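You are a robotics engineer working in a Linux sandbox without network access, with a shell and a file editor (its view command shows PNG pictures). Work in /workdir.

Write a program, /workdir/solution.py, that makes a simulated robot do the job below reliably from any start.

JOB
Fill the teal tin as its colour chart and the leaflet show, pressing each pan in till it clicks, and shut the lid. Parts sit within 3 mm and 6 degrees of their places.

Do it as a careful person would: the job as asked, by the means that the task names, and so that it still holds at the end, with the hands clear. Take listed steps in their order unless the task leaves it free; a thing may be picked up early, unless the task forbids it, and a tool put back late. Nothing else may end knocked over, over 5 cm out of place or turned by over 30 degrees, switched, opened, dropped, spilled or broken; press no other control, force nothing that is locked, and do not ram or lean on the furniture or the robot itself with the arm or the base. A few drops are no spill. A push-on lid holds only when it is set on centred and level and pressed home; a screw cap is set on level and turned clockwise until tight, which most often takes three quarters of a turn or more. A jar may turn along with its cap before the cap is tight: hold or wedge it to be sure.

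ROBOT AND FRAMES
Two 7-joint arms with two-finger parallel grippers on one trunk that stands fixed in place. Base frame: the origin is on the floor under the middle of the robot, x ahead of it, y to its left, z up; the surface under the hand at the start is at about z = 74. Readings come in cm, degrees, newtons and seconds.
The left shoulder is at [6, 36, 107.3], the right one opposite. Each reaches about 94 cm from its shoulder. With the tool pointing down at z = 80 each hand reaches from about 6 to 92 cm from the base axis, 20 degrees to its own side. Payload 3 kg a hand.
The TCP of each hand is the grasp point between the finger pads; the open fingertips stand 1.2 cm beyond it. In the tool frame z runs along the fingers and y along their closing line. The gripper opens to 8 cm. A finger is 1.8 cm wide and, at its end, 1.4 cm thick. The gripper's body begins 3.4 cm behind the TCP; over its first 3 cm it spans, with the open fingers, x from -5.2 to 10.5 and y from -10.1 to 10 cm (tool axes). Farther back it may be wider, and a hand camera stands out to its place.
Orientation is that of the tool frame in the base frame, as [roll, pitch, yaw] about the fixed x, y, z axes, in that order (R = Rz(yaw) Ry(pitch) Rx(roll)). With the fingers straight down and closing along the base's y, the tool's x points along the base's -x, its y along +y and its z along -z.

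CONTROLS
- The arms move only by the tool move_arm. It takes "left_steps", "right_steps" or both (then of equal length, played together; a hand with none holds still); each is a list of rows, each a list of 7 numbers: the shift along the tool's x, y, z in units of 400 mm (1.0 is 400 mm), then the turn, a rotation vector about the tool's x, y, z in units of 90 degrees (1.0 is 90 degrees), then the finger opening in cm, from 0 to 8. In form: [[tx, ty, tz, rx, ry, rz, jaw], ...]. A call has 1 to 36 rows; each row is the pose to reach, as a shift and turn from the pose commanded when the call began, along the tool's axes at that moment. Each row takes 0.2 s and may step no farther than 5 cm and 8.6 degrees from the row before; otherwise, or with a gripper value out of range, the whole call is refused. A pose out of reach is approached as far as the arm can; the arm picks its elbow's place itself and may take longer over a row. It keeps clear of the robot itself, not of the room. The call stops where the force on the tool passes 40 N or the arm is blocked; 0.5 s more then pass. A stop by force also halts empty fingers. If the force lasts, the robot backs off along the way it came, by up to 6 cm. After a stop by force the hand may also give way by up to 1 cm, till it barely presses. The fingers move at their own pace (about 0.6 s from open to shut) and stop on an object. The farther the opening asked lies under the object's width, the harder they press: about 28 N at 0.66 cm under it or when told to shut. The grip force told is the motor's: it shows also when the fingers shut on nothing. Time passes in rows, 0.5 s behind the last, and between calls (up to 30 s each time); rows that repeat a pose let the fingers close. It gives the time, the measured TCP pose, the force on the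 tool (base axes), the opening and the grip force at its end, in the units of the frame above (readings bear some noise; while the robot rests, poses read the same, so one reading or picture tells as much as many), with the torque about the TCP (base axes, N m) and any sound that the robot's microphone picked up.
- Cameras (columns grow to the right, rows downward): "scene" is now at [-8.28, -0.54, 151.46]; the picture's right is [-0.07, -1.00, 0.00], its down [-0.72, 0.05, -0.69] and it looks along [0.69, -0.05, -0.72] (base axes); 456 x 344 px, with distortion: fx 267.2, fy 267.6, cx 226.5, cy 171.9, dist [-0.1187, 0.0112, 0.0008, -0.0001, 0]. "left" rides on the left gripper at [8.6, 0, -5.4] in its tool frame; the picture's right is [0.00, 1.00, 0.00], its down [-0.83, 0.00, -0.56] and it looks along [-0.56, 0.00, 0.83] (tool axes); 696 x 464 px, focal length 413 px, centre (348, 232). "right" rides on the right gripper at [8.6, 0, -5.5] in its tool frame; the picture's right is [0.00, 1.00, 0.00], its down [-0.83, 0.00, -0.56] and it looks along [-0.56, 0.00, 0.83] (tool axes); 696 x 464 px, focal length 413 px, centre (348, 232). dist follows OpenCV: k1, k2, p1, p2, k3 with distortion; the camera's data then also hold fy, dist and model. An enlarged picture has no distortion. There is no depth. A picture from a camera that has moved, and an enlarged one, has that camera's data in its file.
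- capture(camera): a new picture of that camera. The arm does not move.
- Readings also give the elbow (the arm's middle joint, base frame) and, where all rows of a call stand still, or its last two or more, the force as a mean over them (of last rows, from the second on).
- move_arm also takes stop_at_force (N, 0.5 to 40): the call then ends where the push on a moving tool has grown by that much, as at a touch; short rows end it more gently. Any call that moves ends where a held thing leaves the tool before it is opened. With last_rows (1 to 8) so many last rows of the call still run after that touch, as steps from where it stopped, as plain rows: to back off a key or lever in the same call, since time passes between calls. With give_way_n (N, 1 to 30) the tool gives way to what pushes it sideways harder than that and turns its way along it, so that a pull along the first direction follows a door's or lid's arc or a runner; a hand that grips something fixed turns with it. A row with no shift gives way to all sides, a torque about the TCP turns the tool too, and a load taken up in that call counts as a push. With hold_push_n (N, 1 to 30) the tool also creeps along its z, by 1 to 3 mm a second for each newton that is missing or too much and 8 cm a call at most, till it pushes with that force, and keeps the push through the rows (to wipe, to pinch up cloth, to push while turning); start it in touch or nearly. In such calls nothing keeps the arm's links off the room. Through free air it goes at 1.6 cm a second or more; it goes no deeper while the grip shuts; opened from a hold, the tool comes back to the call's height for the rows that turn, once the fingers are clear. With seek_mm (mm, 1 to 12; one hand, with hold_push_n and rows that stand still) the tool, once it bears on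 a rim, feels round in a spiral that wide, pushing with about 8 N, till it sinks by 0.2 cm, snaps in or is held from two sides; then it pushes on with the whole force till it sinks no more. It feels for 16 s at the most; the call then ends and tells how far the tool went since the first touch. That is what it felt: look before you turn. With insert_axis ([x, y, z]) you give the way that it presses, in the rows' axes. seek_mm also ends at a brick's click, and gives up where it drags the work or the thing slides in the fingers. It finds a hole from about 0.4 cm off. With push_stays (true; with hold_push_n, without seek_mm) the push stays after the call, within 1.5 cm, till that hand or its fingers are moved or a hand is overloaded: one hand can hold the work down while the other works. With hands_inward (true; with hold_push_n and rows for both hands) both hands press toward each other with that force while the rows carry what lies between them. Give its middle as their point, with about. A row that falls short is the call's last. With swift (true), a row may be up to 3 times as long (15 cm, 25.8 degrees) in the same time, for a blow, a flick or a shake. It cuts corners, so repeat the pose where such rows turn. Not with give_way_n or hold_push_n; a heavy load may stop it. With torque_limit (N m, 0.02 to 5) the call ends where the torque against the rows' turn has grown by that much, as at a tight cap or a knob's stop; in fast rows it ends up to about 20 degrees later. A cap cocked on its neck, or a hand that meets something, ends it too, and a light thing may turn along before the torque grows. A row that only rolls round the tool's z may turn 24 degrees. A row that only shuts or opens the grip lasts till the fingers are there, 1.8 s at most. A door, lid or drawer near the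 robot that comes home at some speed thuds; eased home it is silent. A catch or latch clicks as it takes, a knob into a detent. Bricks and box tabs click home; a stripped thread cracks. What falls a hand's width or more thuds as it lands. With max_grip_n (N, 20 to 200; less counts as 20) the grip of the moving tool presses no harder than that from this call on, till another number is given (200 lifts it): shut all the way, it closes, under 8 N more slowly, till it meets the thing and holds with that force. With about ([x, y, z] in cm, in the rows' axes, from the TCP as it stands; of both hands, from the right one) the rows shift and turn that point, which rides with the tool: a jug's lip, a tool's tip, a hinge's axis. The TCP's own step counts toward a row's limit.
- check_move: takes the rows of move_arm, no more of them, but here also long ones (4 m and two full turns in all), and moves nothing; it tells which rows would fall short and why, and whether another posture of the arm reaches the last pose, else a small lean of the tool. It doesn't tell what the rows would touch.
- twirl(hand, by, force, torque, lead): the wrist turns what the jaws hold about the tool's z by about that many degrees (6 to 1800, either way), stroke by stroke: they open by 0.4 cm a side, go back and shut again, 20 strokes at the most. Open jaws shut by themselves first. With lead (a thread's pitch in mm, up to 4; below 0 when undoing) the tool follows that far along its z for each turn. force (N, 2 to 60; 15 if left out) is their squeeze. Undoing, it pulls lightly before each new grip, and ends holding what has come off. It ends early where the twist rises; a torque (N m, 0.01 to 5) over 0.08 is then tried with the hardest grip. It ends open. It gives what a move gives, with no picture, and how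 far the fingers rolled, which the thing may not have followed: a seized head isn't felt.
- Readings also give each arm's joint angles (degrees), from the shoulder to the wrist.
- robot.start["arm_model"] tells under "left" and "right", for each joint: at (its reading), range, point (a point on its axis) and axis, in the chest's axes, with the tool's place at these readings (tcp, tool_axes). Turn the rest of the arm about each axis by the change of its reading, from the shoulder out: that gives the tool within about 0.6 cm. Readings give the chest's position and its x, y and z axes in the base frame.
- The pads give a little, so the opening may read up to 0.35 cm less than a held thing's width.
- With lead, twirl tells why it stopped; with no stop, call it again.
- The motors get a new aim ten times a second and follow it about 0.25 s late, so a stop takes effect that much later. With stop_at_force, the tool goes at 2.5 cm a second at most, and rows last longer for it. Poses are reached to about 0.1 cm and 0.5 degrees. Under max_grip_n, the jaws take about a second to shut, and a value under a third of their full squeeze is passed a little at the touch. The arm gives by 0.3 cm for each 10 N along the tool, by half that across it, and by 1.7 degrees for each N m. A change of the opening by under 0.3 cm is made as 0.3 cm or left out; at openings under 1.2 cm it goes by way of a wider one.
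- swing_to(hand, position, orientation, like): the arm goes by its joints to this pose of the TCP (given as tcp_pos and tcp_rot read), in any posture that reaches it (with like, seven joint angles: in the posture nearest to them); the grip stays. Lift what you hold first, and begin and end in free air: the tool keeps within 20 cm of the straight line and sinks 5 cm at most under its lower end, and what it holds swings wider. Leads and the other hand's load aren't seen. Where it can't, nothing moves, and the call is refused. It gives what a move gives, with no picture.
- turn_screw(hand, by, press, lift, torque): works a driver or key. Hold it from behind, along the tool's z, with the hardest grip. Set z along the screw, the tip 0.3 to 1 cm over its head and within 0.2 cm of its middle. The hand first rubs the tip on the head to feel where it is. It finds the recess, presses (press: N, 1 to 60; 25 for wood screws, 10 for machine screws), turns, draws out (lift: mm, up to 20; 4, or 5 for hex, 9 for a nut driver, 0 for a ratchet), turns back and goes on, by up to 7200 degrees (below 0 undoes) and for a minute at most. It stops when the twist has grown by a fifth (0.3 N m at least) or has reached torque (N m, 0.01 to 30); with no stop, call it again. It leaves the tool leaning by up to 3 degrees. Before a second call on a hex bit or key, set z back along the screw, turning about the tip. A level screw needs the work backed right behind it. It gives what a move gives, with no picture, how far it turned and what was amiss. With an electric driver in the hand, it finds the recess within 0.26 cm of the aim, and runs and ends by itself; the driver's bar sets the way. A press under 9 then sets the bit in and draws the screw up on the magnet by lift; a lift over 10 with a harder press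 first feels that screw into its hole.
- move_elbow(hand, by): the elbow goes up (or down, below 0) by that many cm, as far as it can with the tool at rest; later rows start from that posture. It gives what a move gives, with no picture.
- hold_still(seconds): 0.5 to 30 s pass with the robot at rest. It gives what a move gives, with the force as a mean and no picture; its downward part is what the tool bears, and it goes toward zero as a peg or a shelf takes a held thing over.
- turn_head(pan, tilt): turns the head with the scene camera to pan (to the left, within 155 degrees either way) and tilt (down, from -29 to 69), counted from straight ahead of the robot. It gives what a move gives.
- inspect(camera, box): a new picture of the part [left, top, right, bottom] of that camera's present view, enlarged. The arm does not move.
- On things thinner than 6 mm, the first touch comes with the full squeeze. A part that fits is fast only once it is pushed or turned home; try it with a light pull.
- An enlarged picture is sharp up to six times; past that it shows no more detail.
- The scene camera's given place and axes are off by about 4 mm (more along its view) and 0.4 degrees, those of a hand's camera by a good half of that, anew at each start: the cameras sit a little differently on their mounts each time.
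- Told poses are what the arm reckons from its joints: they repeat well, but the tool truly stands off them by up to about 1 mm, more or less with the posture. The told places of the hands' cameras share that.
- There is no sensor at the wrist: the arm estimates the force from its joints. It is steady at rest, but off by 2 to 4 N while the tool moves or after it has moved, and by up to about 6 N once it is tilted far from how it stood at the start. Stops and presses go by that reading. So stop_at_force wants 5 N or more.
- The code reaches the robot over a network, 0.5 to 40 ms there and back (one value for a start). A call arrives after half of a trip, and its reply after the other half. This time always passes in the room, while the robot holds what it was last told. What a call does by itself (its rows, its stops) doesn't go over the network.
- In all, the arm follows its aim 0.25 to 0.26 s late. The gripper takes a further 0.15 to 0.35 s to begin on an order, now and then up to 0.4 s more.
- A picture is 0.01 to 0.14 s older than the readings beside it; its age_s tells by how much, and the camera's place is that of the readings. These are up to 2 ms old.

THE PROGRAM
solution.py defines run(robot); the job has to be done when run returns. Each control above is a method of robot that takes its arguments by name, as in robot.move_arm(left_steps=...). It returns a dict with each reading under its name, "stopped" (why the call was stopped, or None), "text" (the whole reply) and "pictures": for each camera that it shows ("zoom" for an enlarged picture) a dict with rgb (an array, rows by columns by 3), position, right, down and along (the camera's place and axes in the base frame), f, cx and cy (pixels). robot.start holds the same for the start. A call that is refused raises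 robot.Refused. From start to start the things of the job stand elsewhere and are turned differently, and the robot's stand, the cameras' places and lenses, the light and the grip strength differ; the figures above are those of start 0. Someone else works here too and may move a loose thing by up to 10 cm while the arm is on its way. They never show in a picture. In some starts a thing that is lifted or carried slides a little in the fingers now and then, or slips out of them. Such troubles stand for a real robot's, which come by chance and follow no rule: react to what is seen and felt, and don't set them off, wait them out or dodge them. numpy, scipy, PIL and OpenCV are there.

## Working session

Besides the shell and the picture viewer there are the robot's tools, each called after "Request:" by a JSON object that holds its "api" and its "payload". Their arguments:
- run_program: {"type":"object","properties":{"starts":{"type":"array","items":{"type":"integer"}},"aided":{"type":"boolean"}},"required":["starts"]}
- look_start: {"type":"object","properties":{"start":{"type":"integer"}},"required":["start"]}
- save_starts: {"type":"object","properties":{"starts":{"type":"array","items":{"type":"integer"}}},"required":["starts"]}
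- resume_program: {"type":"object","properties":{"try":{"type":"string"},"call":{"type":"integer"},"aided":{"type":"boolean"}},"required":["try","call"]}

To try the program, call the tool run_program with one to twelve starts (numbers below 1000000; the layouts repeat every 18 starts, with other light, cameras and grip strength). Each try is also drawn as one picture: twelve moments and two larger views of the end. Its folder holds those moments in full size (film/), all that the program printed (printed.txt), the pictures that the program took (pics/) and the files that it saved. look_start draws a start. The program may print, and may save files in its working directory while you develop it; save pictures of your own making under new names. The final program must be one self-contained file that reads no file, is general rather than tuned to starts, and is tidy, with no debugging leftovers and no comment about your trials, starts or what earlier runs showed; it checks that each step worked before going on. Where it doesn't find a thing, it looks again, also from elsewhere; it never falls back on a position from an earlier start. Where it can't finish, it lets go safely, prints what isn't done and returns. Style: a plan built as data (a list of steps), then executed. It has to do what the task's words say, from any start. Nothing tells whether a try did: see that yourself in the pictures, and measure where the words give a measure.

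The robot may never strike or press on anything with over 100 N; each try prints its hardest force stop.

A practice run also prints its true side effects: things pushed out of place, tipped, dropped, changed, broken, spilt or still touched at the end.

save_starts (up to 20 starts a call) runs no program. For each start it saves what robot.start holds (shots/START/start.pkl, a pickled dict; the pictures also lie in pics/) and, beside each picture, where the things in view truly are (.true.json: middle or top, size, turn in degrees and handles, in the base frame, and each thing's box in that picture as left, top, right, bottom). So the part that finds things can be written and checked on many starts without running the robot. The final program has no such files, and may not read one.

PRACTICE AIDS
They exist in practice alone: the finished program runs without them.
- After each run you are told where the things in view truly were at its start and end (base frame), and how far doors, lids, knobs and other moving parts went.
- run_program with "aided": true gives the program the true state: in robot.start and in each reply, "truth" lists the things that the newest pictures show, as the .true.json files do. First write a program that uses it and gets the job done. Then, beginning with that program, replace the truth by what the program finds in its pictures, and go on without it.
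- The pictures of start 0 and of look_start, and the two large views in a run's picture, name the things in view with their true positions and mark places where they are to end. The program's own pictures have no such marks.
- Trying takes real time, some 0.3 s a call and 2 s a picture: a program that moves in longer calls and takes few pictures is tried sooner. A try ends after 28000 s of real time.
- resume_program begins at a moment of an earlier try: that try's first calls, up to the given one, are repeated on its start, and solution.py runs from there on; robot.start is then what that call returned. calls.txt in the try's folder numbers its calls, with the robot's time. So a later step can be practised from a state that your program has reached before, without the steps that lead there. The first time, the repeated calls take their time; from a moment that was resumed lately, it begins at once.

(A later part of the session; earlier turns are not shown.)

```bash
cd /workdir; ls; ls runs | tail -30; wc -l src/*.py; cat build.sh
```

```text
build.sh
dev
pics
runs
shots
solution.py
src
src_bak1
src_bak2
src_bak3
src_bak4
src_bak5
start0
027_start84
027_start85
028_start80
029_start80
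030_start80
031_start80
032_start80
033_start80
034_start80
035_start85
036_start76
036_start81
037_start85
038_start76
038_start78
038_start80
038_start84
038_start85
039_start86
039_start87
039_start88
039_start89
039_start90
039_start91
039_start92
039_start93
039_start94
039_start95
039_start96
039_start97
    16 src/00_head.py
   183 src/10_geometry.py
    43 src/20_hand.py
   217 src/30_views.py
   226 src/35_things.py
   110 src/40_finding.py
   162 src/42_parts.py
    66 src/44_brush_chart.py
   234 src/50_arm.py
   383 src/60_bench.py
   279 src/70_scout.py
   375 src/80_worker.py
    46 src/90_plan.py
  2340 total
cd /workdir; if [ "$1" = final ]; then cat src/*.py > solution.py; else cat src/*.py dev/hooks.py $2 > solution.py; fi; python -c "import ast;ast.parse(open('solution.py').read())"; wc -l solution.py
```

```bash
cd /workdir; cat dev/sk.sh; cat dev/lg.sh; cat dev/show.py; ls runs/039_start87; grep -n "not where" runs/039_start87/printed.txt | head
```

```text
# sk.sh RUN "text" [count] : skeleton without moves
f=$(ls -d /workdir/runs/$1 | tail -1)/log.txt; n=$(grep -n -m1 -- "$2" $f | cut -d: -f1); sed -n "$n,\$p" $f | grep -E "STEP|take |put_down|set_in|!!|RELEASE|bring_tin|stroke|scan|locate_tin p|stopped|leant" | head -${3:-40} | sed -E 's/^ *[0-9]+ //; s/  +/ /g; s/\[ /[/g; s/; the commanded.*//; s/Fit\(\(/(/; s/ t [0-9.]+ j \[[^]]*\] e \[[^]]*\]//' | cut -c1-${4:-150}
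# lg.sh RUN "step text" [count] [skip] [width]
f=$(ls -d /workdir/runs/$1 | tail -1)/log.txt; n=$(grep -n -m1 -- "$2" $f | cut -d: -f1); n=$((n+${4:-0})); sed -n "$n,+${3:-40}p" $f | grep -v "= True" | sed -E 's/^ *[0-9]+ //; s/  +/ /g; s/\[ /[/g; s/; the commanded.*//; s/Fit\(\(/(/; s/ t [0-9.]+ j \[[^]]*\] e \[[^]]*\]//' | cut -c1-${5:-175}
exec(open('/workdir/dev/lib.py').read())
r=Run(sys.argv[1]); ns=[int(x) for x in sys.argv[2:]]
mont([r.show(n) for n in ns],'/tmp/m.png',2 if len(ns)<5 else 3,1.0 if len(ns)<5 else 0.72)
calls.txt
dbg.pkl
film
film.png
log.txt
pics
printed.txt
solution.py
1:set in the back row, pan 2: the pan is not where it was
2:set in the brush: the brush is not where it was
3:set in the brush: the brush is not where it was
4:set in the brush: the brush is not where it was
```

```bash
cd /workdir; cat src/80_worker.py
```

```text
# ---------------------------------------------------------------- the work

TOUCH = 8.0


class Worker(Scout):
    """Takes the parts, sets them in and shuts the lid."""

    # --- taking and setting down

    def mind_load(self):
        """Makes sure that the hand still holds its part."""
        load = self.load
        if load and load.arm.opening < width_in(load.part.kind, load.held.inv()) - 0.6:
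            self.hints.append(load.arm.pose.p)
            self.load = None
            raise Trouble(f"the {load.part.kind.name} has slipped from the fingers")

    def weigh_up(self, view=None):
        """Measures how the part sits in the hand; tells whether it shows there."""
        self.mind_load()
        load = self.load
        arm, part = load.arm, load.part
        view = view or arm.see(arm.pose(load.held.p), 3 + 2 * np.linalg.norm(part.kind.half))
        guess = view.tool @ load.held
        fit = fit_edges(part.kind, guess, [view], (0.1, 0.05, 0.04), (0.4, 0.4, 0.4, 8, 8, 8))
        for x, z, turn in itertools.product((0, -0.5, 0.5), (0, 0.4), (0, -15, 15)):
            if fit.score > 0.85:
                break
            start = Pose(guess.p + view.tool.R @ (x, 0, z), rot(view.tool.R[:, 1], turn) @ guess.R)
            other = fit_edges(part.kind, start, [view], (0.4, 0.2, 0.1, 0.04), (1, 1, 1, 20, 20, 20))
            fit = other if other.score > fit.score + 0.03 else fit
        if fit.score > 0.5:
            part.pose = fit.pose
            if part.colour is None:
                read_paint(part, view)
            load.held = view.tool.inv() @ part.pose
        return fit.score > 0.5

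    def lies_as_planned(self, arm, part):
        """Takes a last look at a part from above."""
        planned = part.pose
        if not self.check(arm, part):
            self.strike_out(part)
            raise Trouble(f"the {part.kind.name} is not where it was")
        return planned.gap(part.pose)[0] < 0.5 and planned.gap(part.pose)[1] < 6

    def sweep(self, part, arm, pose, shift):
        """Pushes a part along with shut fingers; afterwards it is looked for anew."""
        self.go(arm, pose.shifted(HOVER * UP), 0.0)
        if self.lies_as_planned(arm, part):
            self.strike_out(part)
            arm.grip(0)
            if arm.nudge(pose.p - arm.pose.p, stop_at_force=TOUCH) or arm.nudge(shift, stop_at_force=TOUCH):
                raise Trouble("the fingers have met something")
            arm.nudge(HOVER * UP - 0.5 * unit(shift), step=1.0)

    def take(self, part, grasp):
        """Takes a part, unless it lies otherwise than planned for."""
        arm = grasp.arm
        part.tried.append(grasp.hold)
        self.go(arm, (part.pose @ grasp.hold).along((0, 0, -HOVER)), grasp.jaw)
        if not self.lies_as_planned(arm, part):
            part.tried.pop()
            return
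        pose = part.pose @ grasp.hold
        arm.move(pose.along((0, 0, -1.8)))
        self.strike_out(part)
        if arm.nudge(pose.p - arm.pose.p, step=0.45, stop_at_force=TOUCH):
            raise Trouble("the fingers have met something")
        arm.arrive(pose)
        arm.grip(0)
        self.load = Load(arm, part, clamped(part.kind, arm.pose.inv() @ part.pose, arm.opening))
        self.mind_load()
        arm.nudge(CARRY * UP, step=1.0)
        if not self.weigh_up():
            raise Trouble(f"the {part.kind.name} does not show in the hand")
        self.hints.pop()

    def let_go(self, play):
        """Opens the fingers a little and draws them off; the part counts as lying where it was let go."""
        arm, part = self.load.arm, self.load.part
        part.pose, self.load = arm.pose @ self.load.held, None
        self.bench.parts.append(part)
        arm.grip(arm.opening + 0.13 + play)
        arm.nudge(HOVER * UP, step=1.2)
        return part

    def put_down(self, well=None, shun=None):
        """Sets the held part down where it is better to take, upright if that can be done."""
        bench, load = self.bench, self.load
        arm, part = load.arm, load.part
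        rank = min(upright_rank(part.kind, part.pose.R), 2)
        choices = [(max(rank, 1), well), (max(rank, 1), None), (3, None), (4, None)]
        pose = next(filter(None, (bench.landing(arm, part, load.held, *choice, shun) for choice in choices)), None)
        if not pose:
            raise Trouble(f"there is no place to put the {part.kind.name} down")
        self.go(arm, pose.shifted(2.5 * UP))
        self.weigh_up()
        spot = pose(load.held.p)
        floor = bench.ground().top(spot + 2 * UP)[0]
        arm.nudge(UP * (floor + 0.1 - lowest(part.kind, arm.pose @ load.held)), stop_at_force=TOUCH)
        self.let_go(1.0)
        part.pose = at_rest(part.kind, part.pose, floor)
        self.find_again(arm, part)

    def find_again(self, arm, part):
        """Enters a part that was let go as the hand's camera shows it."""
        if not self.check(arm, part):
            self.strike_out(part)
            self.take_stock(arm, arm.see(part.pose.p, 14))

    def fetch(self, well):
        """Takes the part for a well, or first does what it takes to get at it."""
        bench, part = self.bench, self.find_for(well)
        if well.catches(self.tin.pose.inv() @ part.pose) and not bench.fine_grasp(part, well):
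            arm = bench.setters(well)[0]
            self.hover_over(arm, well, HOVER)
            return self.settle(arm, well, part)
        grasp = bench.next_grasp(part, well)
        if grasp:
            return self.take(part, grasp)
        blocker = bench.blocker(part)
        grasp = blocker and bench.next_grasp(blocker, shun=part)
        if grasp:
            return self.take(blocker, grasp)
        sweep = not bench.can_take(part) and bench.sweep(part)
        if sweep:
            return self.sweep(part, *sweep)
        grasp = bench.any_grasp(part)
        if grasp:
            return self.take(part, grasp)
        if not self.examine(part) and (self.tin.covers(part.pose.p) or not self.bring_tin_near(part)):
            raise Trouble(f"no hand gets at the part for the {well.name}")

    # --- filling the tin

    def set_in(self, well, entry):
        """Brings the held part over its well, steers it by both as one picture shows them, and lets it drop in."""
        def aim():
            pose = self.bench.entry(arm, well, load.held, -0.5, near=entry)
            if not pose:
                raise Trouble(f"the {kind.name} has shifted in the fingers")
            return pose

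        def over(gap):
            pose = aim()
            return pose.shifted(UP * max(0.0, tin.pose.p[2] + gap - lowest(kind, pose @ load.held)))

        tin, load = self.tin, self.load
        arm, kind = load.arm, well.kind
        self.go_in_from_front(arm, over(CARRY))
        self.watch_tin(arm, well.seat.p * (1, 1, 0))
        self.weigh_up()
        for _ in range(3):
            arm.move(over(1.3), step=0.8)
            arm.nudge(over(0.7).p - arm.pose.p, stop_at_force=TOUCH)
            view = arm.see((tin.pose @ well.seat).p + 0.6 * UP, 4.5 + 2 * np.linalg.norm(kind.half))
            self.weigh_up(view)
            self.watch_marks(view.behind(load.boxes().grown(0.05).at(view.tool)))
            if aim().gap(arm.pose)[1] < 1.3:
                break
        foot = load.held(kind.foot)
        arm.nudge(over(0.12)(foot) - arm.pose(foot), stop_at_force=TOUCH)
        arm.trim(foot, aim()(foot), 0.025)
        if arm.pose.p[2] > aim().p[2] + 0.06:
            arm.nudge(UP * (aim().p[2] - arm.pose.p[2]), step=0.2, stop_at_force=TOUCH)
        self.mind_load()
        self.settle(arm, well, self.let_go(0.4))

    def go_in_from_front(self, arm, pose):
        """To a pose over the tin; from outside it comes by the front, so as to carry little over the rest."""
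        tin = self.tin
        gate = pose.shifted(tin.pose.R[:, 1] * (-Tin.HALF[1] - 2 - tin.pose.inv()(pose.p)[1]))
        if not tin.covers(arm.pose.p) and arm.room(Pose.stack([gate]), WIDE / 2, self.bench.obstacles())[0] > 0.9:
            self.go(arm, gate)
        self.go(arm, pose)

    def see_in(self, arm, well):
        """The pose, in the tin's frame, of the part in a well or on its rim; None if the camera shows none."""
        tin, kind = self.tin, well.kind
        if kind is BRUSH:
            self.look_at((tin.pose @ well.seat)(kind.hull), 24, [arm], facing=-tin.pose.R[:, 1])
        self.watch_tin(arm, well.seat.p * (1, 1, 0))
        seat = tin.pose @ well.seat
        others = Boxes.union([w.kind.box.at(w.seat) for w in tin.wells if w.filled and w is not well])
        view = arm.see(seat.p + 0.5 * UP, 4.5 + 2 * np.linalg.norm(kind.half))
        fit = fit_in_well(kind, seat, view.behind((others + Tin.DECK).at(tin.pose)))
        return tin.pose.inv() @ fit.pose if fit.score > 0.65 else None

    def hover_over(self, arm, well, height):
        """Brings the shut fingertips to that height over the part in a well."""
        top = (self.tin.pose @ well.seat).p + well.kind.half[0 if well.kind is BRUSH else 2] * UP
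        holds = fine_holds(Part(well.kind, well.seat))
        entry = self.bench.entry(arm, well, holds[0].inv()) or self.bench.entry(arm, well, holds[1].inv())
        self.go(arm, Pose(top + (TIP + height) * UP, entry.R), 0.0)
        arm.grip(0)
        return top

    def stroke(self, arm, well, part):
        """Wipes a part that has caught on the rim of its well inward and round, with shut fingers and a light push."""
        top = self.hover_over(arm, well, HOVER)
        inward = (top - part.pose(part.kind.foot) + 0.5 * part.pose.R[:, 2]) * (1, 1, 0)
        arm.move(Pose((*top[:2], part.pose(part.kind.hull)[:, 2].max() + TIP + 0.1), arm.pose.R), step=1.0)
        way = [(0, 0, 0)] * 4 + [share * inward for share in (0.25, 0.5, 0.75, 1)]
        way += [inward + 0.12 * rot("z", turn) @ unit(inward) for turn in range(0, 361, 45)] + [inward]
        arm.play([Pose(np.array(shift) @ arm.pose.R) for shift in way], hold_push_n=6)
        arm.nudge(HOVER * UP, step=1.0)

    def settle(self, arm, well, part):
        """Counts a well as filled once its part shows in it, and helps a part in that has caught on the rim."""
        bench, tin = self.bench, self.tin
        part.pose = tin.pose @ well.seat
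        for strokes_left in (2, 1, 0):
            pose = self.see_in(arm, well)
            if not pose:
                break
            if well.seats(pose):
                bench.parts = [other for other in bench.parts if not tin.covers(other.pose.p)]
                well.filled = True
                return
            part.pose = tin.pose @ pose
            if part.kind is BRUSH or not strokes_left or not well.catches(pose):
                break
            self.stroke(arm, well, part)
        self.find_again(arm, part)
        raise Trouble(f"the {part.kind.name} has not dropped into its place")

    def fill(self, well):
        """Takes whatever step comes next on the part's way into its well, till it lies there."""
        for _ in range(12):
            if well.filled:
                return
            load, part = self.load, self.part_for(well)
            if not self.bench.setters(well):
                self.bring_tin_near()
            elif not load:
                self.fetch(well)
            elif load.part is not part:
                self.put_down(shun=part)
            elif entry := self.bench.entry(load.arm, well, load.held, 0.0):
                self.set_in(well, entry)
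            else:
                self.put_down(well)
        raise Trouble(f"the part for the {well.name} does not get there")

    def listen(self):
        for arm in self.arms:
            arm.sounds.clear()

    def clicked(self):
        """Whether anything has clicked home since the listening began."""
        return any("click" in sound or "snap" in sound for arm in self.arms for sound in arm.sounds)

    def push_home(self, arm, top, depth, most):
        """Presses on a point with shut fingers, ever harder up to `most`, till it has clicked; tells whether it has."""
        arm.move(Pose(top + (TIP + 0.3) * UP, arm.pose.R), step=1.0)
        free, pushed = arm.lift, 0.0
        try:
            for further in (0.3 + depth, *[0.2] * 8):
                stopped = arm.nudge(-further * UP, step=0.2, stop_at_force=30)
                pushed += further
                if self.clicked():
                    return True
                if stopped or arm.lift - free > most:
                    break
            return False
        finally:
            arm.nudge((pushed + 2.0) * UP, step=0.8)

    def press(self, well):
        """Presses a pan in till it clicks; one that lies fully down and yields to no push is home already."""
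        self.fill(well)
        arm = self.bench.setters(well)[0]
        top = self.hover_over(arm, well, 1.65)
        self.listen()
        if any(self.push_home(arm, top + 0.15 * UP, 1.0, 30) for _ in range(2)):
            return
        pose = self.see_in(arm, well)
        if not (pose and well.seats(pose, pressed=True)):
            well.filled = False
            self.hints.append(top)
            raise Trouble(f"the {well.name} does not click")

    # --- the tin and its lid

    def bring_tin_near(self, *needed):
        """Shifts the tin, if the hands would not reach all of it or the parts round it; tells whether it did."""
        bench = self.bench
        if self.load:
            self.put_down()
        for parts in ([part for part in bench.parts if bench.can_take(part, self.tin, *bench.parts)], needed):
            if bench.workable(0.5, parts):
                return False
            shift = bench.tin_shift(parts)
            if shift:
                self.drag_tin(*shift)
                return True
        raise Trouble("the tin cannot be brought within reach")

    def drag_tin(self, grasp, goal):
        """Pinches the tin's wall and slides the tin over the table."""
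        tin, (arm, hold, jaw) = self.tin, grasp
        self.go(arm, (tin.pose @ hold).shifted(HOVER * UP), jaw)
        self.watch_tin(arm, hold.p * (1, 1, 0))
        arm.move((tin.pose @ hold).shifted(UP))
        if arm.nudge((tin.pose @ hold).p - arm.pose.p, stop_at_force=TOUCH):
            if arm.pose.gap(tin.pose @ hold)[0] > 0.2:
                raise Trouble("the fingers have met the tin's wall")
            arm.nudge(0.1 * UP)
            hold = tin.pose.inv() @ arm.pose
        arm.grip(0)
        distance, angle = tin.pose.gap(goal)
        count = math.ceil(max(distance / 0.6, angle / 2.0, 1))
        try:
            arm.follow([tin.pose.toward(goal, (i + 1) / count) @ hold for i in range(count)])
        finally:
            self.place_tin(arm.pose @ hold.inv())
            arm.grip(jaw)
            arm.nudge(HOVER * UP, step=1.0)
        self.locate_tin()

    def lid_way(self):
        way = self.bench.lid_push()
        if not way:
            raise Trouble("no hand gets at the lid")
        return way

    def lower_lid(self):
        """Pushes the lid over from behind, till it lies on its clasp."""
        if not self.bench.lid_push():
            self.bring_tin_near()
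        arm, path = self.lid_way()
        self.go(arm, path[0], 0.0)
        arm.grip(0)
        try:
            arm.follow(arm.between(arm.pose, path[1], 1.0), stop_at_force=TOUCH)
            arm.follow(arm.between(arm.pose, path[2], 0.4) + path[3:])
        except Trouble:
            arm.nudge(UP * (path[0].p[2] + 2 - arm.pose.p[2]), step=2.0)
            raise
        self.tin.angle = Tin.AJAR

    def snap_lid(self):
        """Presses the lid home; its catch may have taken already, as it came down."""
        arm, path = self.lid_way()
        self.go(arm, path[-1], 0.0)
        top = np.array([*arm.pose.p[:2], self.tin.pose.p[2] + Tin.HINGE[2] + Tin.LID_DEPTH])
        if not self.push_home(arm, top + 1.4 * UP, 1.8, 25):
            raise Trouble("the lid does not click shut")

    # --- when something goes wrong

    def recover(self, again):
        """Lifts the hands off whatever they met; after a bump, or when trouble comes again, looks round anew."""
        bumped = any(arm.reply["stopped"] for arm in self.arms)
        with suppress(Trouble):
            self.mind_load()
        for arm in self.arms:
            if arm.pose.p[2] < self.bench.table + 8:
                with suppress(Trouble):
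                    if not self.load and arm.opening > arm.jaw + 0.3:
                        arm.grip(arm.opening + 1.0)
                    arm.nudge(3 * UP, step=1.0)
        if (bumped or again) and self.tin.pose and self.tin.angle > Tin.AJAR:
            with suppress(Trouble):
                self.park()
                self.locate_tin()

    def clear_hands(self):
        if self.load:
            self.put_down()
        self.park()
```

```bash
cd /workdir; sh dev/lg.sh 039_start87 'STEP.*brush' 90 0 220
```

```text
c646 #### STEP set in the brush
c646 fill brush
c646 take brush([85.88 -40.46 75.99] y0.1 t90.0) G(right ([-0.11 0.89 0. ] y97.0 t90.0) 2.3)
c647 . r 17 [85.42 -40.51 80.35] [-172.9 -0.1 -89.8] F [-0. -0. 1.] o 2.3
c647 check right brush([85.88 -40.46 75.99] y0.1 t90.0)
c648 check p648 ([85.81 -40.38 76.24] y1.5 t90.0) s0.55 n180) d [-0.07 0.08 0.24] 1.4
c648 = False
c648 !! take the brush is not where it was
c648 !! fill the brush is not where it was
c648 recover
c649 . r 5 [85.4 -40.5 83.31] [-172.9 -0.1 -89.8] F [-0. 1. 2.] o 2.3
c649 fill brush
c649 find_all
c649 scan [85.88 -40.46 75.03] 0
c650 . r 17 [78.27 -40. 98.11] [179.9 -0.4 -163.2] F [-0. -0. -0.] o 7.99
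c651 . r move_elbow [78.28 -40. 98.09] [179.9 -0.4 -163.1] F [0. -1. -1.] o 7.99
c652 . r 4 [76.22 -39.94 98.04] [179.6 -2. 176.6] F [-1. -0. 2.] o 7.99
c653 . r move_elbow [76.23 -39.95 98.03] [179.6 -2. 176.7] F [-1. -0. 2.] o 7.99
c658 check right brush([85.88 -40.44 75.9 ] y0.1 t90.0)
c659 check p659 ([85.82 -40.45 76.01] y0.1 t90.0) s0.96 n186) d [-0.06 -0.01 0.11] 0.0
c659 take brush([85.82 -40.45 76.01] y0.1 t90.0) G(right ([-0.11 0.89 0. ] y97.0 t90.0) 2.3)
c660 . r 17 [85.28 -40.46 93.67] [-173.2 -0.4 -90. ] F [1. -1. 1.] o 2.21
c661 . r 4 [85.24 -40.43 80.24] [-173.2 0.1 -90. ] F [0. 0. 2.] o 2.21
c661 check right brush([85.82 -40.45 76.01] y0.1 t90.0)
c662 check p662 ([85.73 -40.36 76.16] y1.5 t90.0) s0.55 n178) d [-0.08 0.09 0.15] 1.4
c662 = False
c662 !! take the brush is not where it was
c662 !! fill the brush is not where it was
c662 recover
c663 . r 5 [85.28 -40.48 83.32] [-173.1 0.1 -90. ] F [2. -2. -1.] o 2.21
c663 fill brush
c663 find_all
c663 scan [85.82 -40.45 75.03] 0
c664 . r 17 [78.07 -40.07 98.04] [179.7 0.2 -163.1] F [-0. -1. 0.] o 7.99
c665 . r 4 [76.14 -39.89 98.08] [180. -2.2 177.1] F [0. -1. 1.] o 7.99
c670 check right brush([85.9 -40.43 75.89] y0.1 t90.0)
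c671 check p671 ([85.8 -40.44 76.06] y0.1 t90.0) s0.98 n186) d [-0.1 -0.01 0.18] 0.0
c671 take brush([85.8 -40.44 76.06] y0.1 t90.0) G(right ([-0.11 0.89 0. ] y97.0 t90.0) 2.3)
c672 . r 17 [85.3 -40.47 93.5 ] [-173.2 -0.2 -90.1] F [1. -0. -0.] o 2.32
c673 . r 4 [85.21 -40.45 80.43] [-173.2 -0.2 -90.1] F [-1. 1. 2.] o 2.32
c673 check right brush([85.8 -40.44 76.06] y0.1 t90.0)
c674 check p674 ([85.72 -40.38 76.21] y1.5 t90.0) s0.53 n179) d [-0.09 0.06 0.15] 1.4
c674 = False
c674 !! take the brush is not where it was
c674 !! fill the brush is not where it was
c674 recover
c675 . r 5 [85.27 -40.48 83.49] [-173.2 -0.2 -90.1] F [-2. -1. 0.] o 2.32
c676 . r 17 [69.03 -37.49 107.29] [-179.1 1.8 -152.2] F [2. -0. 2.] o 2.32
c677 . r 5 [62.08 -36.05 107.24] [180. 0.2 -179.8] F [-1. -0. 0.] o 2.32
c678 . r swing_to [38.01 -40.04 107.26] [179.8 -0.1 179.8] F [1. 0. 2.] o 2.32
c678 locate_tin
c679 . r 14 [71.69 -16.6 99.36] [-179.8 -14.1 -163.4] F [-1. 0. 2.] o 7.99
c681 locate_tin p681 ([76.35 -15.37 74.81] y97.5 t0.1) s0.92 n2208) d [-0.05 -0.01 0.07] 0.3
c681 fill brush
c681 find_all
c681 scan [85.8 -40.44 75.01] 0
c682 . r 9 [76.11 -39.94 98.05] [-179.9 -2.3 176.7] F [0. -1. 3.] o 7.99
c687 check right brush([85.8 -40.45 75.98] y0.1 t90.0)
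c688 check p688 ([85.81 -40.41 75.99] y0.1 t90.0) s0.98 n186) d [0.01 0.04 0.02] 0.0
c688 take brush([85.81 -40.41 75.99] y0.1 t90.0) G(right ([-0.11 0.89 0. ] y97.0 t90.0) 2.3)
c689 . r 17 [85.29 -40.37 93.59] [-173.1 -0.1 -89.9] F [1. -0. 1.] o 2.27
c690 . r move_elbow [85.27 -40.39 93.65] [-173. 0. -89.9] F [-0. 2. 1.] o 2.27
c691 . r 4 [85.34 -40.38 80.32] [-173. -0.1 -89.9] F [0. 1. 2.] o 2.27
c691 check right brush([85.81 -40.41 75.99] y0.1 t90.0)
c692 check p692 ([85.68 -40.38 76.26] y-0.2 t90.0) s0.90 n178) d [-0.13 0.03 0.27] 0.3
c693 . r 2 [85.32 -40.4 78.96] [-173. -0.1 -89.9] F [-2. -2. 1.] o 2.27
c694 . r 7 [85.52 -40.36 77.15] [-173. 0. -89.9] F [-1. -2. 1.] o 2.27
c695 . r 3 [85.52 -40.36 77.15] [-173. -0.1 -90.4] F [-2. -2. 1.] o 0.84
c696 . r 5 [85.51 -40.37 79.65] [-173. -0.1 -90.4] F [-1. -3. -0.] o 0.84
c697 weigh_up p697 ([85.67 -40.46 78.59] y-0.5 t87.5) s0.96 n88) d [0.05 -0.07 -0.16] 2.6
c697 set_in brush ([76.38 -15.41 77.26] y97.4 t2.5)
c698 . r 17 [79.37 -23.75 79.67] [-179.9 3.1 155.3] F [-1. -1. 2.] o 0.84
c699 . r move_elbow [79.39 -23.77 79.7 ] [-179.9 3.2 154.8] F [-1. -2. -0.] o 0.84
c700 . r 11 [76.37 -15.43 78.86] [-179.9 2.6 97.4] F [-0. 0. 1.] o 0.84
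c701 . r move_elbow [76.37 -15.43 78.87] [-179.9 2.6 97.4] F [0. -1. -0.] o 0.84
c702 watch_tin p702 ([76.24 -15.46 74.78] y97.4 t0.4) s0.97 n567) d [-0.11 -0.1 -0.03] 0.4
c703 weigh_up p703 ([76.34 -15.41 77.87] y-172.4 t88.8) s0.97 n88) d [0.01 -0.02 0.07] 1.1
c704 . r 3 [76.29 -15.54 77.51] [-179.8 1.1 97.3] F [-0. 0. 2.] o 0.84
c705 . r 3 [76.22 -15.47 77.26] [-179.8 1.1 97.4] F [-2. 0. 2.] o 0.84
c706 weigh_up p706 ([76.19 -15.43 76.26] y-172.5 t89.8) s0.93 n88) d [0.01 -0. 0. ] 0.1
c706 watch_marks p706 ([76.26 -15.44 74.78] y97.4 t0.0) s0.84 n347) d [0.02 0.03 0. ] 0.0
c707 . r 3 [76.29 -15.49 77.25] [-179.8 1.1 97.4] F [-2. 0. 2.] o 0.84
c707 RELEASE brush [-0.01 -0. 1.47] yaw -89.9 tilt 89.8 held [0.07 -0.02 1. ]
c708 . r 3 [76.29 -15.49 77.25] [-179.8 1.1 97.4] F [-2. 0. 2.] o 1.32
c709 . r 5 [76.23 -15.47 80.74] [-179.8 1.1 97.4] F [1. -1. 3.] o 1.32
c709 settle right brush brush([76.26 -15.45 76.25] y-172.5 t89.8)
c709 see_in right brush
```

```bash
cd /workdir; python dev/show.py 039_start87 648 662 674 692; cp /tmp/m.png /tmp/m87a.png; cat src/70_scout.py
```

```text
# ---------------------------------------------------------------- looking round

TABLE = 74.0
FAR = 34.0
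TILES = [np.array([x, y, x + 0.546, y + 0.546]) for x in (0.086, 0.368) for y in (0.043, 0.41)]
OTHER_COLOUR = 30.0
COLOUR_DOUBT = 12.0
DARKEST_WHITE = 0.8


class Load:
    """A part in a hand; `held` is its pose in the tool's frame."""

    def __init__(self, arm, part, held):
        self.arm, self.part, self.held = arm, part, held

    def boxes(self):
        return self.part.kind.box.at(self.held)


def read_paint(part, view):
    """Notes on which side a pan's paint is and, if it faces up, its colour; gloss only pales it, so the darkest counts."""
    for pose in (part.pose, part.pose @ FLIP):
        colour = paint_colour(part.kind, pose, view)
        if colour is not None:
            painted = colour.min() < DARKEST_WHITE
            part.pose = pose if painted else pose @ FLIP
            if painted and pose.tilt < 45 and (part.colour is None or colour.sum() < part.colour.sum()):
                part.colour = colour
            return


class Scout:
    """Takes the cameras round and keeps the bench up to date."""

    def __init__(self, robot):
        self.robot = robot
        self.arms = [Arm(robot, side) for side in ("left", "right")]
        self.bench = Bench(self.arms, TABLE)
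        self.tin = self.bench.tin
        self.middle = None
        self.load = None
        self.hints = []

    # --- going

    def travel(self, arm, pose, jaw=None):
        others = Boxes.union([other.body() for other in self.arms if other is not arm])
        load = self.load.boxes() if self.load and self.load.arm is arm else Boxes()
        arm.travel(pose, self.bench.obstacles() + others, load, jaw)

    def park(self, *arms):
        for arm in arms or self.arms:
            if not arm.parked:
                with suppress(Trouble):
                    self.travel(arm, arm.lay_by())
                if arm.pose.p[2] < self.bench.table + 25:
                    raise Trouble(f"the {arm.side} hand does not get clear of the table")
                arm.swing_to_rest()

    def go(self, arm, pose, jaw=None):
        """Takes one hand to a pose, with the other out of the way."""
        self.park(*(other for other in self.arms if other is not arm or arm.twisted))
        self.travel(arm, pose, jaw)

    def look_at(self, targets, distance=FAR, arms=None, **how):
        arm, pose = self.bench.viewpoint(targets, distance, [self.load.arm] if self.load else arms or self.arms, **how)
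        self.go(arm, pose, None if self.load else WIDE)
        return arm

    def see_past_parts(self, arm, *where):
        """A picture in which the loose parts and the one in the hand count as being in the way."""
        view = arm.see(*where).behind(self.bench.loose().grown(0.1))
        return view.behind(self.load.boxes().grown(0.05).at(view.tool)) if self.load else view

    # --- the table and the tin

    def find_lenses(self):
        for arm in self.arms:
            if arm.find_lens() < 0.9:
                self.park(arm)
                if arm.find_lens() < 0.7:
                    raise Trouble(f"the {arm.side} camera does not show its fingers")

    def survey_table(self):
        """Finds the boards, the table's edge and the leaflet with the head's camera."""
        def zoom(point, width):
            return View(self.robot.inspect(camera="scene", box=whole.box(point, width))["pictures"]["zoom"])

        bench, (pan, tilt) = self.bench, self.robot.start["head pan, tilt"]
        self.park()
        for turn in (0, 15, -15):
            if turn:
                self.robot.turn_head(pan=pan + turn, tilt=tilt)
            whole = View(self.robot.capture(camera="scene")["pictures"]["scene"])
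            ahead = whole.on_level(whole.centre, bench.table + BOARD_HEIGHT)
            boards = find_boards([whole, *(zoom(ahead + (0, y, 0), 58) for y in (24, -24))], ahead)
            if len(boards) == 2:
                self.middle = np.mean([board.p for board in boards], 0)
                behind = self.middle + (25, 0, -0.4)
                edge = find_table_edge([whole], boards)
                bench.boards, bench.edge = boards, edge.along(edge.inv()(self.middle) * (0, 1, 0))
                bench.walls = BEYOND_TABLE.at(bench.edge)
                bench.leaflet = find_leaflet([whole, zoom(behind + 12 * UP, 62)], behind) or bench.leaflet
                if bench.leaflet:
                    return
        if not bench.boards:
            raise Trouble("the boards are not to be seen")

    def place_tin(self, pose, anchor=(0, 0, 0)):
        """Enters the tin as level; a slant that the camera saw is taken out about the point `anchor` of the tin."""
        flat = rot("z", pose.yaw)
        self.tin.pose = Pose(pose(anchor) - flat @ anchor, flat)
        self.bench.table = self.tin.pose.p[2] - Tin.TRAY

    def locate_tin(self):
        """Finds the tin, from where it was last seen or from between the boards."""
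        tin, last = self.tin, self.tin.pose.p if self.tin.pose else self.middle
        for shift, turn in (((0, 0, 0), 0), ((-8, 0, 0), 50), ((8, 0, 0), -50), ((0, 15, 0), -25), ((0, -15, 0), 25)):
            point = np.array([*last[:2], self.bench.table + Tin.TRAY]) + shift
            arm = self.look_at(point + rectangle(0, 0, 8, 8), turn=turn)
            views = [self.see_past_parts(arm)]
            fit = find_tin(tin, views, point, 14)
            if fit.score > 0.6 and fit.seen > 200:
                views.append(self.see_past_parts(arm, fit.pose.p, 30))
                return self.place_tin(fit_edges(tin, fit.pose, views, (0.15, 0.06), NEARLY_LEVEL).pose)
        raise Trouble("the tin is not to be seen")

    def watch_tin(self, arm, anchor):
        """Brings the tin's pose up to date from a hand that hovers over it."""
        tin, view = self.tin, self.see_past_parts(arm)
        fits = []
        for shift in ((0, 0, 0), (0.3, 0, 0), (-0.3, 0, 0), (0, 0.3, 0), (0, -0.3, 0)):
            fits.append(fit_edges(tin, tin.pose.along(shift), [view], (0.5, 0.25, 0.1, 0.05), NEARLY_LEVEL))
            if fits[-1].score > 0.9:
                break
        fit = max(fits, key=lambda fit: fit.score)
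        if fit.score < 0.8 or fit.pose.gap(tin.pose)[0] > 1.2:
            self.locate_tin()
            raise Trouble("the tin was not where it had been")
        self.place_tin(fit.pose, anchor)

    def watch_marks(self, view):
        """Corrects the tin's place by a close picture of its wells."""
        tin = self.tin
        fit = fit_edges(tin.marks(tin.pose, view), tin.pose, [view], (0.2, 0.08, 0.04), (0.2, 0.2, *[0.002] * 4))
        if fit.seen > 12:
            if fit.score < 0.5:
                raise Trouble("the tin has moved under the hand")
            self.place_tin(fit.pose)

    def read_chart(self):
        """Measures how far the lid stands open and reads the colour of each well off the chart."""
        tin, pans = self.tin, self.tin.rows[0] + self.tin.rows[1]
        for turn in (0, 60, -60):
            lid = tin.lid(tin.pose)
            swatches = lid(np.array([(*well.swatch, Tin.CHART_DEPTH - 0.5) for well in pans]))
            view = self.look_at(swatches, turn=turn, facing=-lid.R[:, 2]).see(swatches.mean(0), 32)
            angle = lid_angle(tin, view)
            if angle:
                tin.angle = angle
                for well, colour in chart_colours(tin, view, angle).items():
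                    well.colour = colour
            if all(well.colour is not None for well in pans):
                return
        raise Trouble("the colour chart is not to be read")

    # --- the parts

    def screens(self):
        return self.tin.lid_boxes(self.tin.pose) + self.tin.contents().at(self.tin.pose)

    def close_up(self, arm, part):
        return arm.see(part.pose.p, 5 + 2 * np.linalg.norm(part.kind.half)).behind(self.screens() + self.bench.loose(part))

    def check(self, arm, part):
        """Takes a close picture of a part and fits it anew, if need be with its paint on the other side."""
        view = self.close_up(arm, part)
        for pose in (part.pose, part.pose @ FLIP)[:2 if part.kind.rim else 1]:
            fit = fit_part(part.kind, pose, [view], (0.4, 0.15, 0.05))
            if fit.score >= 0.7 and fit.seen >= 30:
                part.pose = fit.pose
                read_paint(part, view)
                return True
        return False

    def examine(self, part):
        """Fits a part to pictures from two sides; tells whether it lies otherwise than was thought."""
        before = part.pose
        views = [self.close_up(self.look_at(before(part.kind.hull), 22, turn=turn), part) for turn in (-60, 60)]
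        fit = fit_part(part.kind, before, views, (0.9, 0.4, 0.15, 0.06))
        if fit.score > 0.5:
            part.pose = fit.pose
        else:
            self.strike_out(part)
        return fit.score <= 0.5 or before.gap(part.pose)[0] > 0.15 or before.gap(part.pose)[1] > 3

    def strike_out(self, part):
        """Takes a part off the list; if it is missed, it is looked for where it was."""
        self.bench.parts.remove(part)
        self.hints.append(part.pose.p)

    def take_stock(self, arm, view):
        """Strikes out the parts that a picture should show and does not, and enters those that are new."""
        bench, view = self.bench, view.behind(self.screens())
        for part in list(bench.parts):
            clear = view.behind(bench.loose(part))
            if clear.sees(part.pose(part.kind.hull)).mean() > 0.9 and fit_part(part.kind, part.pose, [clear]).score < 0.6:
                bench.parts.remove(part)
        ground = bench.ground() + self.tin.base_boxes(self.tin.pose)
        missing = [kind for kind in KINDS if len(self.have(kind)) < len(self.wanted(kind))]
        for part in find_parts(view, ground, bench.loose(), missing):
            if self.check(arm, part) and bench.loose().distance(part.pose.p)[0] > 0.3:
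                bench.parts.append(part)

    def scan(self, point, turn=0.0):
        """Looks over the table round a point."""
        bench = self.bench
        arm = self.look_at(point + rectangle(0, 0, 8, 8), turn=turn)
        whole = arm.see()
        for index, board in enumerate(bench.boards):
            if whole.sees(board.p)[0]:
                bench.boards[index] = fit_edges(BOARD_EDGES, board, [whole], (2, 0.8, 0.3), (1.5, 1.5, *[0.01] * 3, 4)).pose
        for tile in TILES:
            self.take_stock(arm, arm.see(box=(tile * np.tile(whole.size, 2)).tolist()))
        brush = None if self.have(BRUSH) else find_brush(whole.behind(self.screens()), bench.ground())
        if brush and self.check(arm, brush):
            bench.parts.append(brush)
            if brush.pose.p[2] > bench.ground().top(brush.pose.p)[0] + 1.2:
                bench.rests = BRUSH_RESTS.at(level(*brush.pose.p, heading(brush.pose.R[:, 2])))

    def lookouts(self):
        """Where to look for what is missing: where it was last, on the boards, then all over the table."""
        bench = self.bench
        hints, self.hints = self.hints[::-1], []
        around = [bench.edge((x, y, 0)) for x in (10, 30) for y in (0, -22, 22, -44, 44)]
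        likely = [*hints, *(board.p for board in bench.boards)]
        for points, turn in ((likely, 0), (likely, 60), ([self.tin.pose.p, *around], 0), (likely, -60), (around, -60)):
            yield from ((np.array([*point[:2], bench.table + 1]), turn) for point in points)

    def seek(self, enough):
        """Looks round till `enough` holds."""
        for point, turn in self.lookouts():
            if enough():
                return
            with suppress(Trouble):
                self.scan(point, turn)

    def have(self, kind):
        return [part for part in self.bench.parts + ([self.load.part] if self.load else []) if part.kind is kind]

    def wanted(self, kind):
        return [well for well in self.tin.wells if well.kind is kind and not well.filled]

    def find_all(self):
        """Looks for all that is yet to go into the tin; what stays hidden is sought again when its turn comes."""
        self.seek(lambda: all(well.filled or self.part_for(well) for well in self.tin.wells))
        self.hints = []

    def find_for(self, well):
        if self.hints or not self.part_for(well):
            self.find_all()
        if not self.part_for(well):
            raise Trouble(f"the part for the {well.name} is not to be found")
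        return self.part_for(well)

    def part_for(self, well):
        """The part that belongs in a well, or None; a pan whose paint has not shown yet may be any."""
        parts, wells = self.have(well.kind), self.wanted(well.kind)
        if well.kind is not PAN or not parts:
            return parts[0] if parts else None
        gaps = np.array([[OTHER_COLOUR if part.colour is None else colour_gap(part.colour, other.colour)
                          for part in parts] for other in wells])
        for row, column in zip(*linear_sum_assignment(gaps ** 2)):
            if wells[row] is well and gaps[row, column] < gaps[:, column].min() + COLOUR_DOUBT:
                return parts[column]
        return None
```

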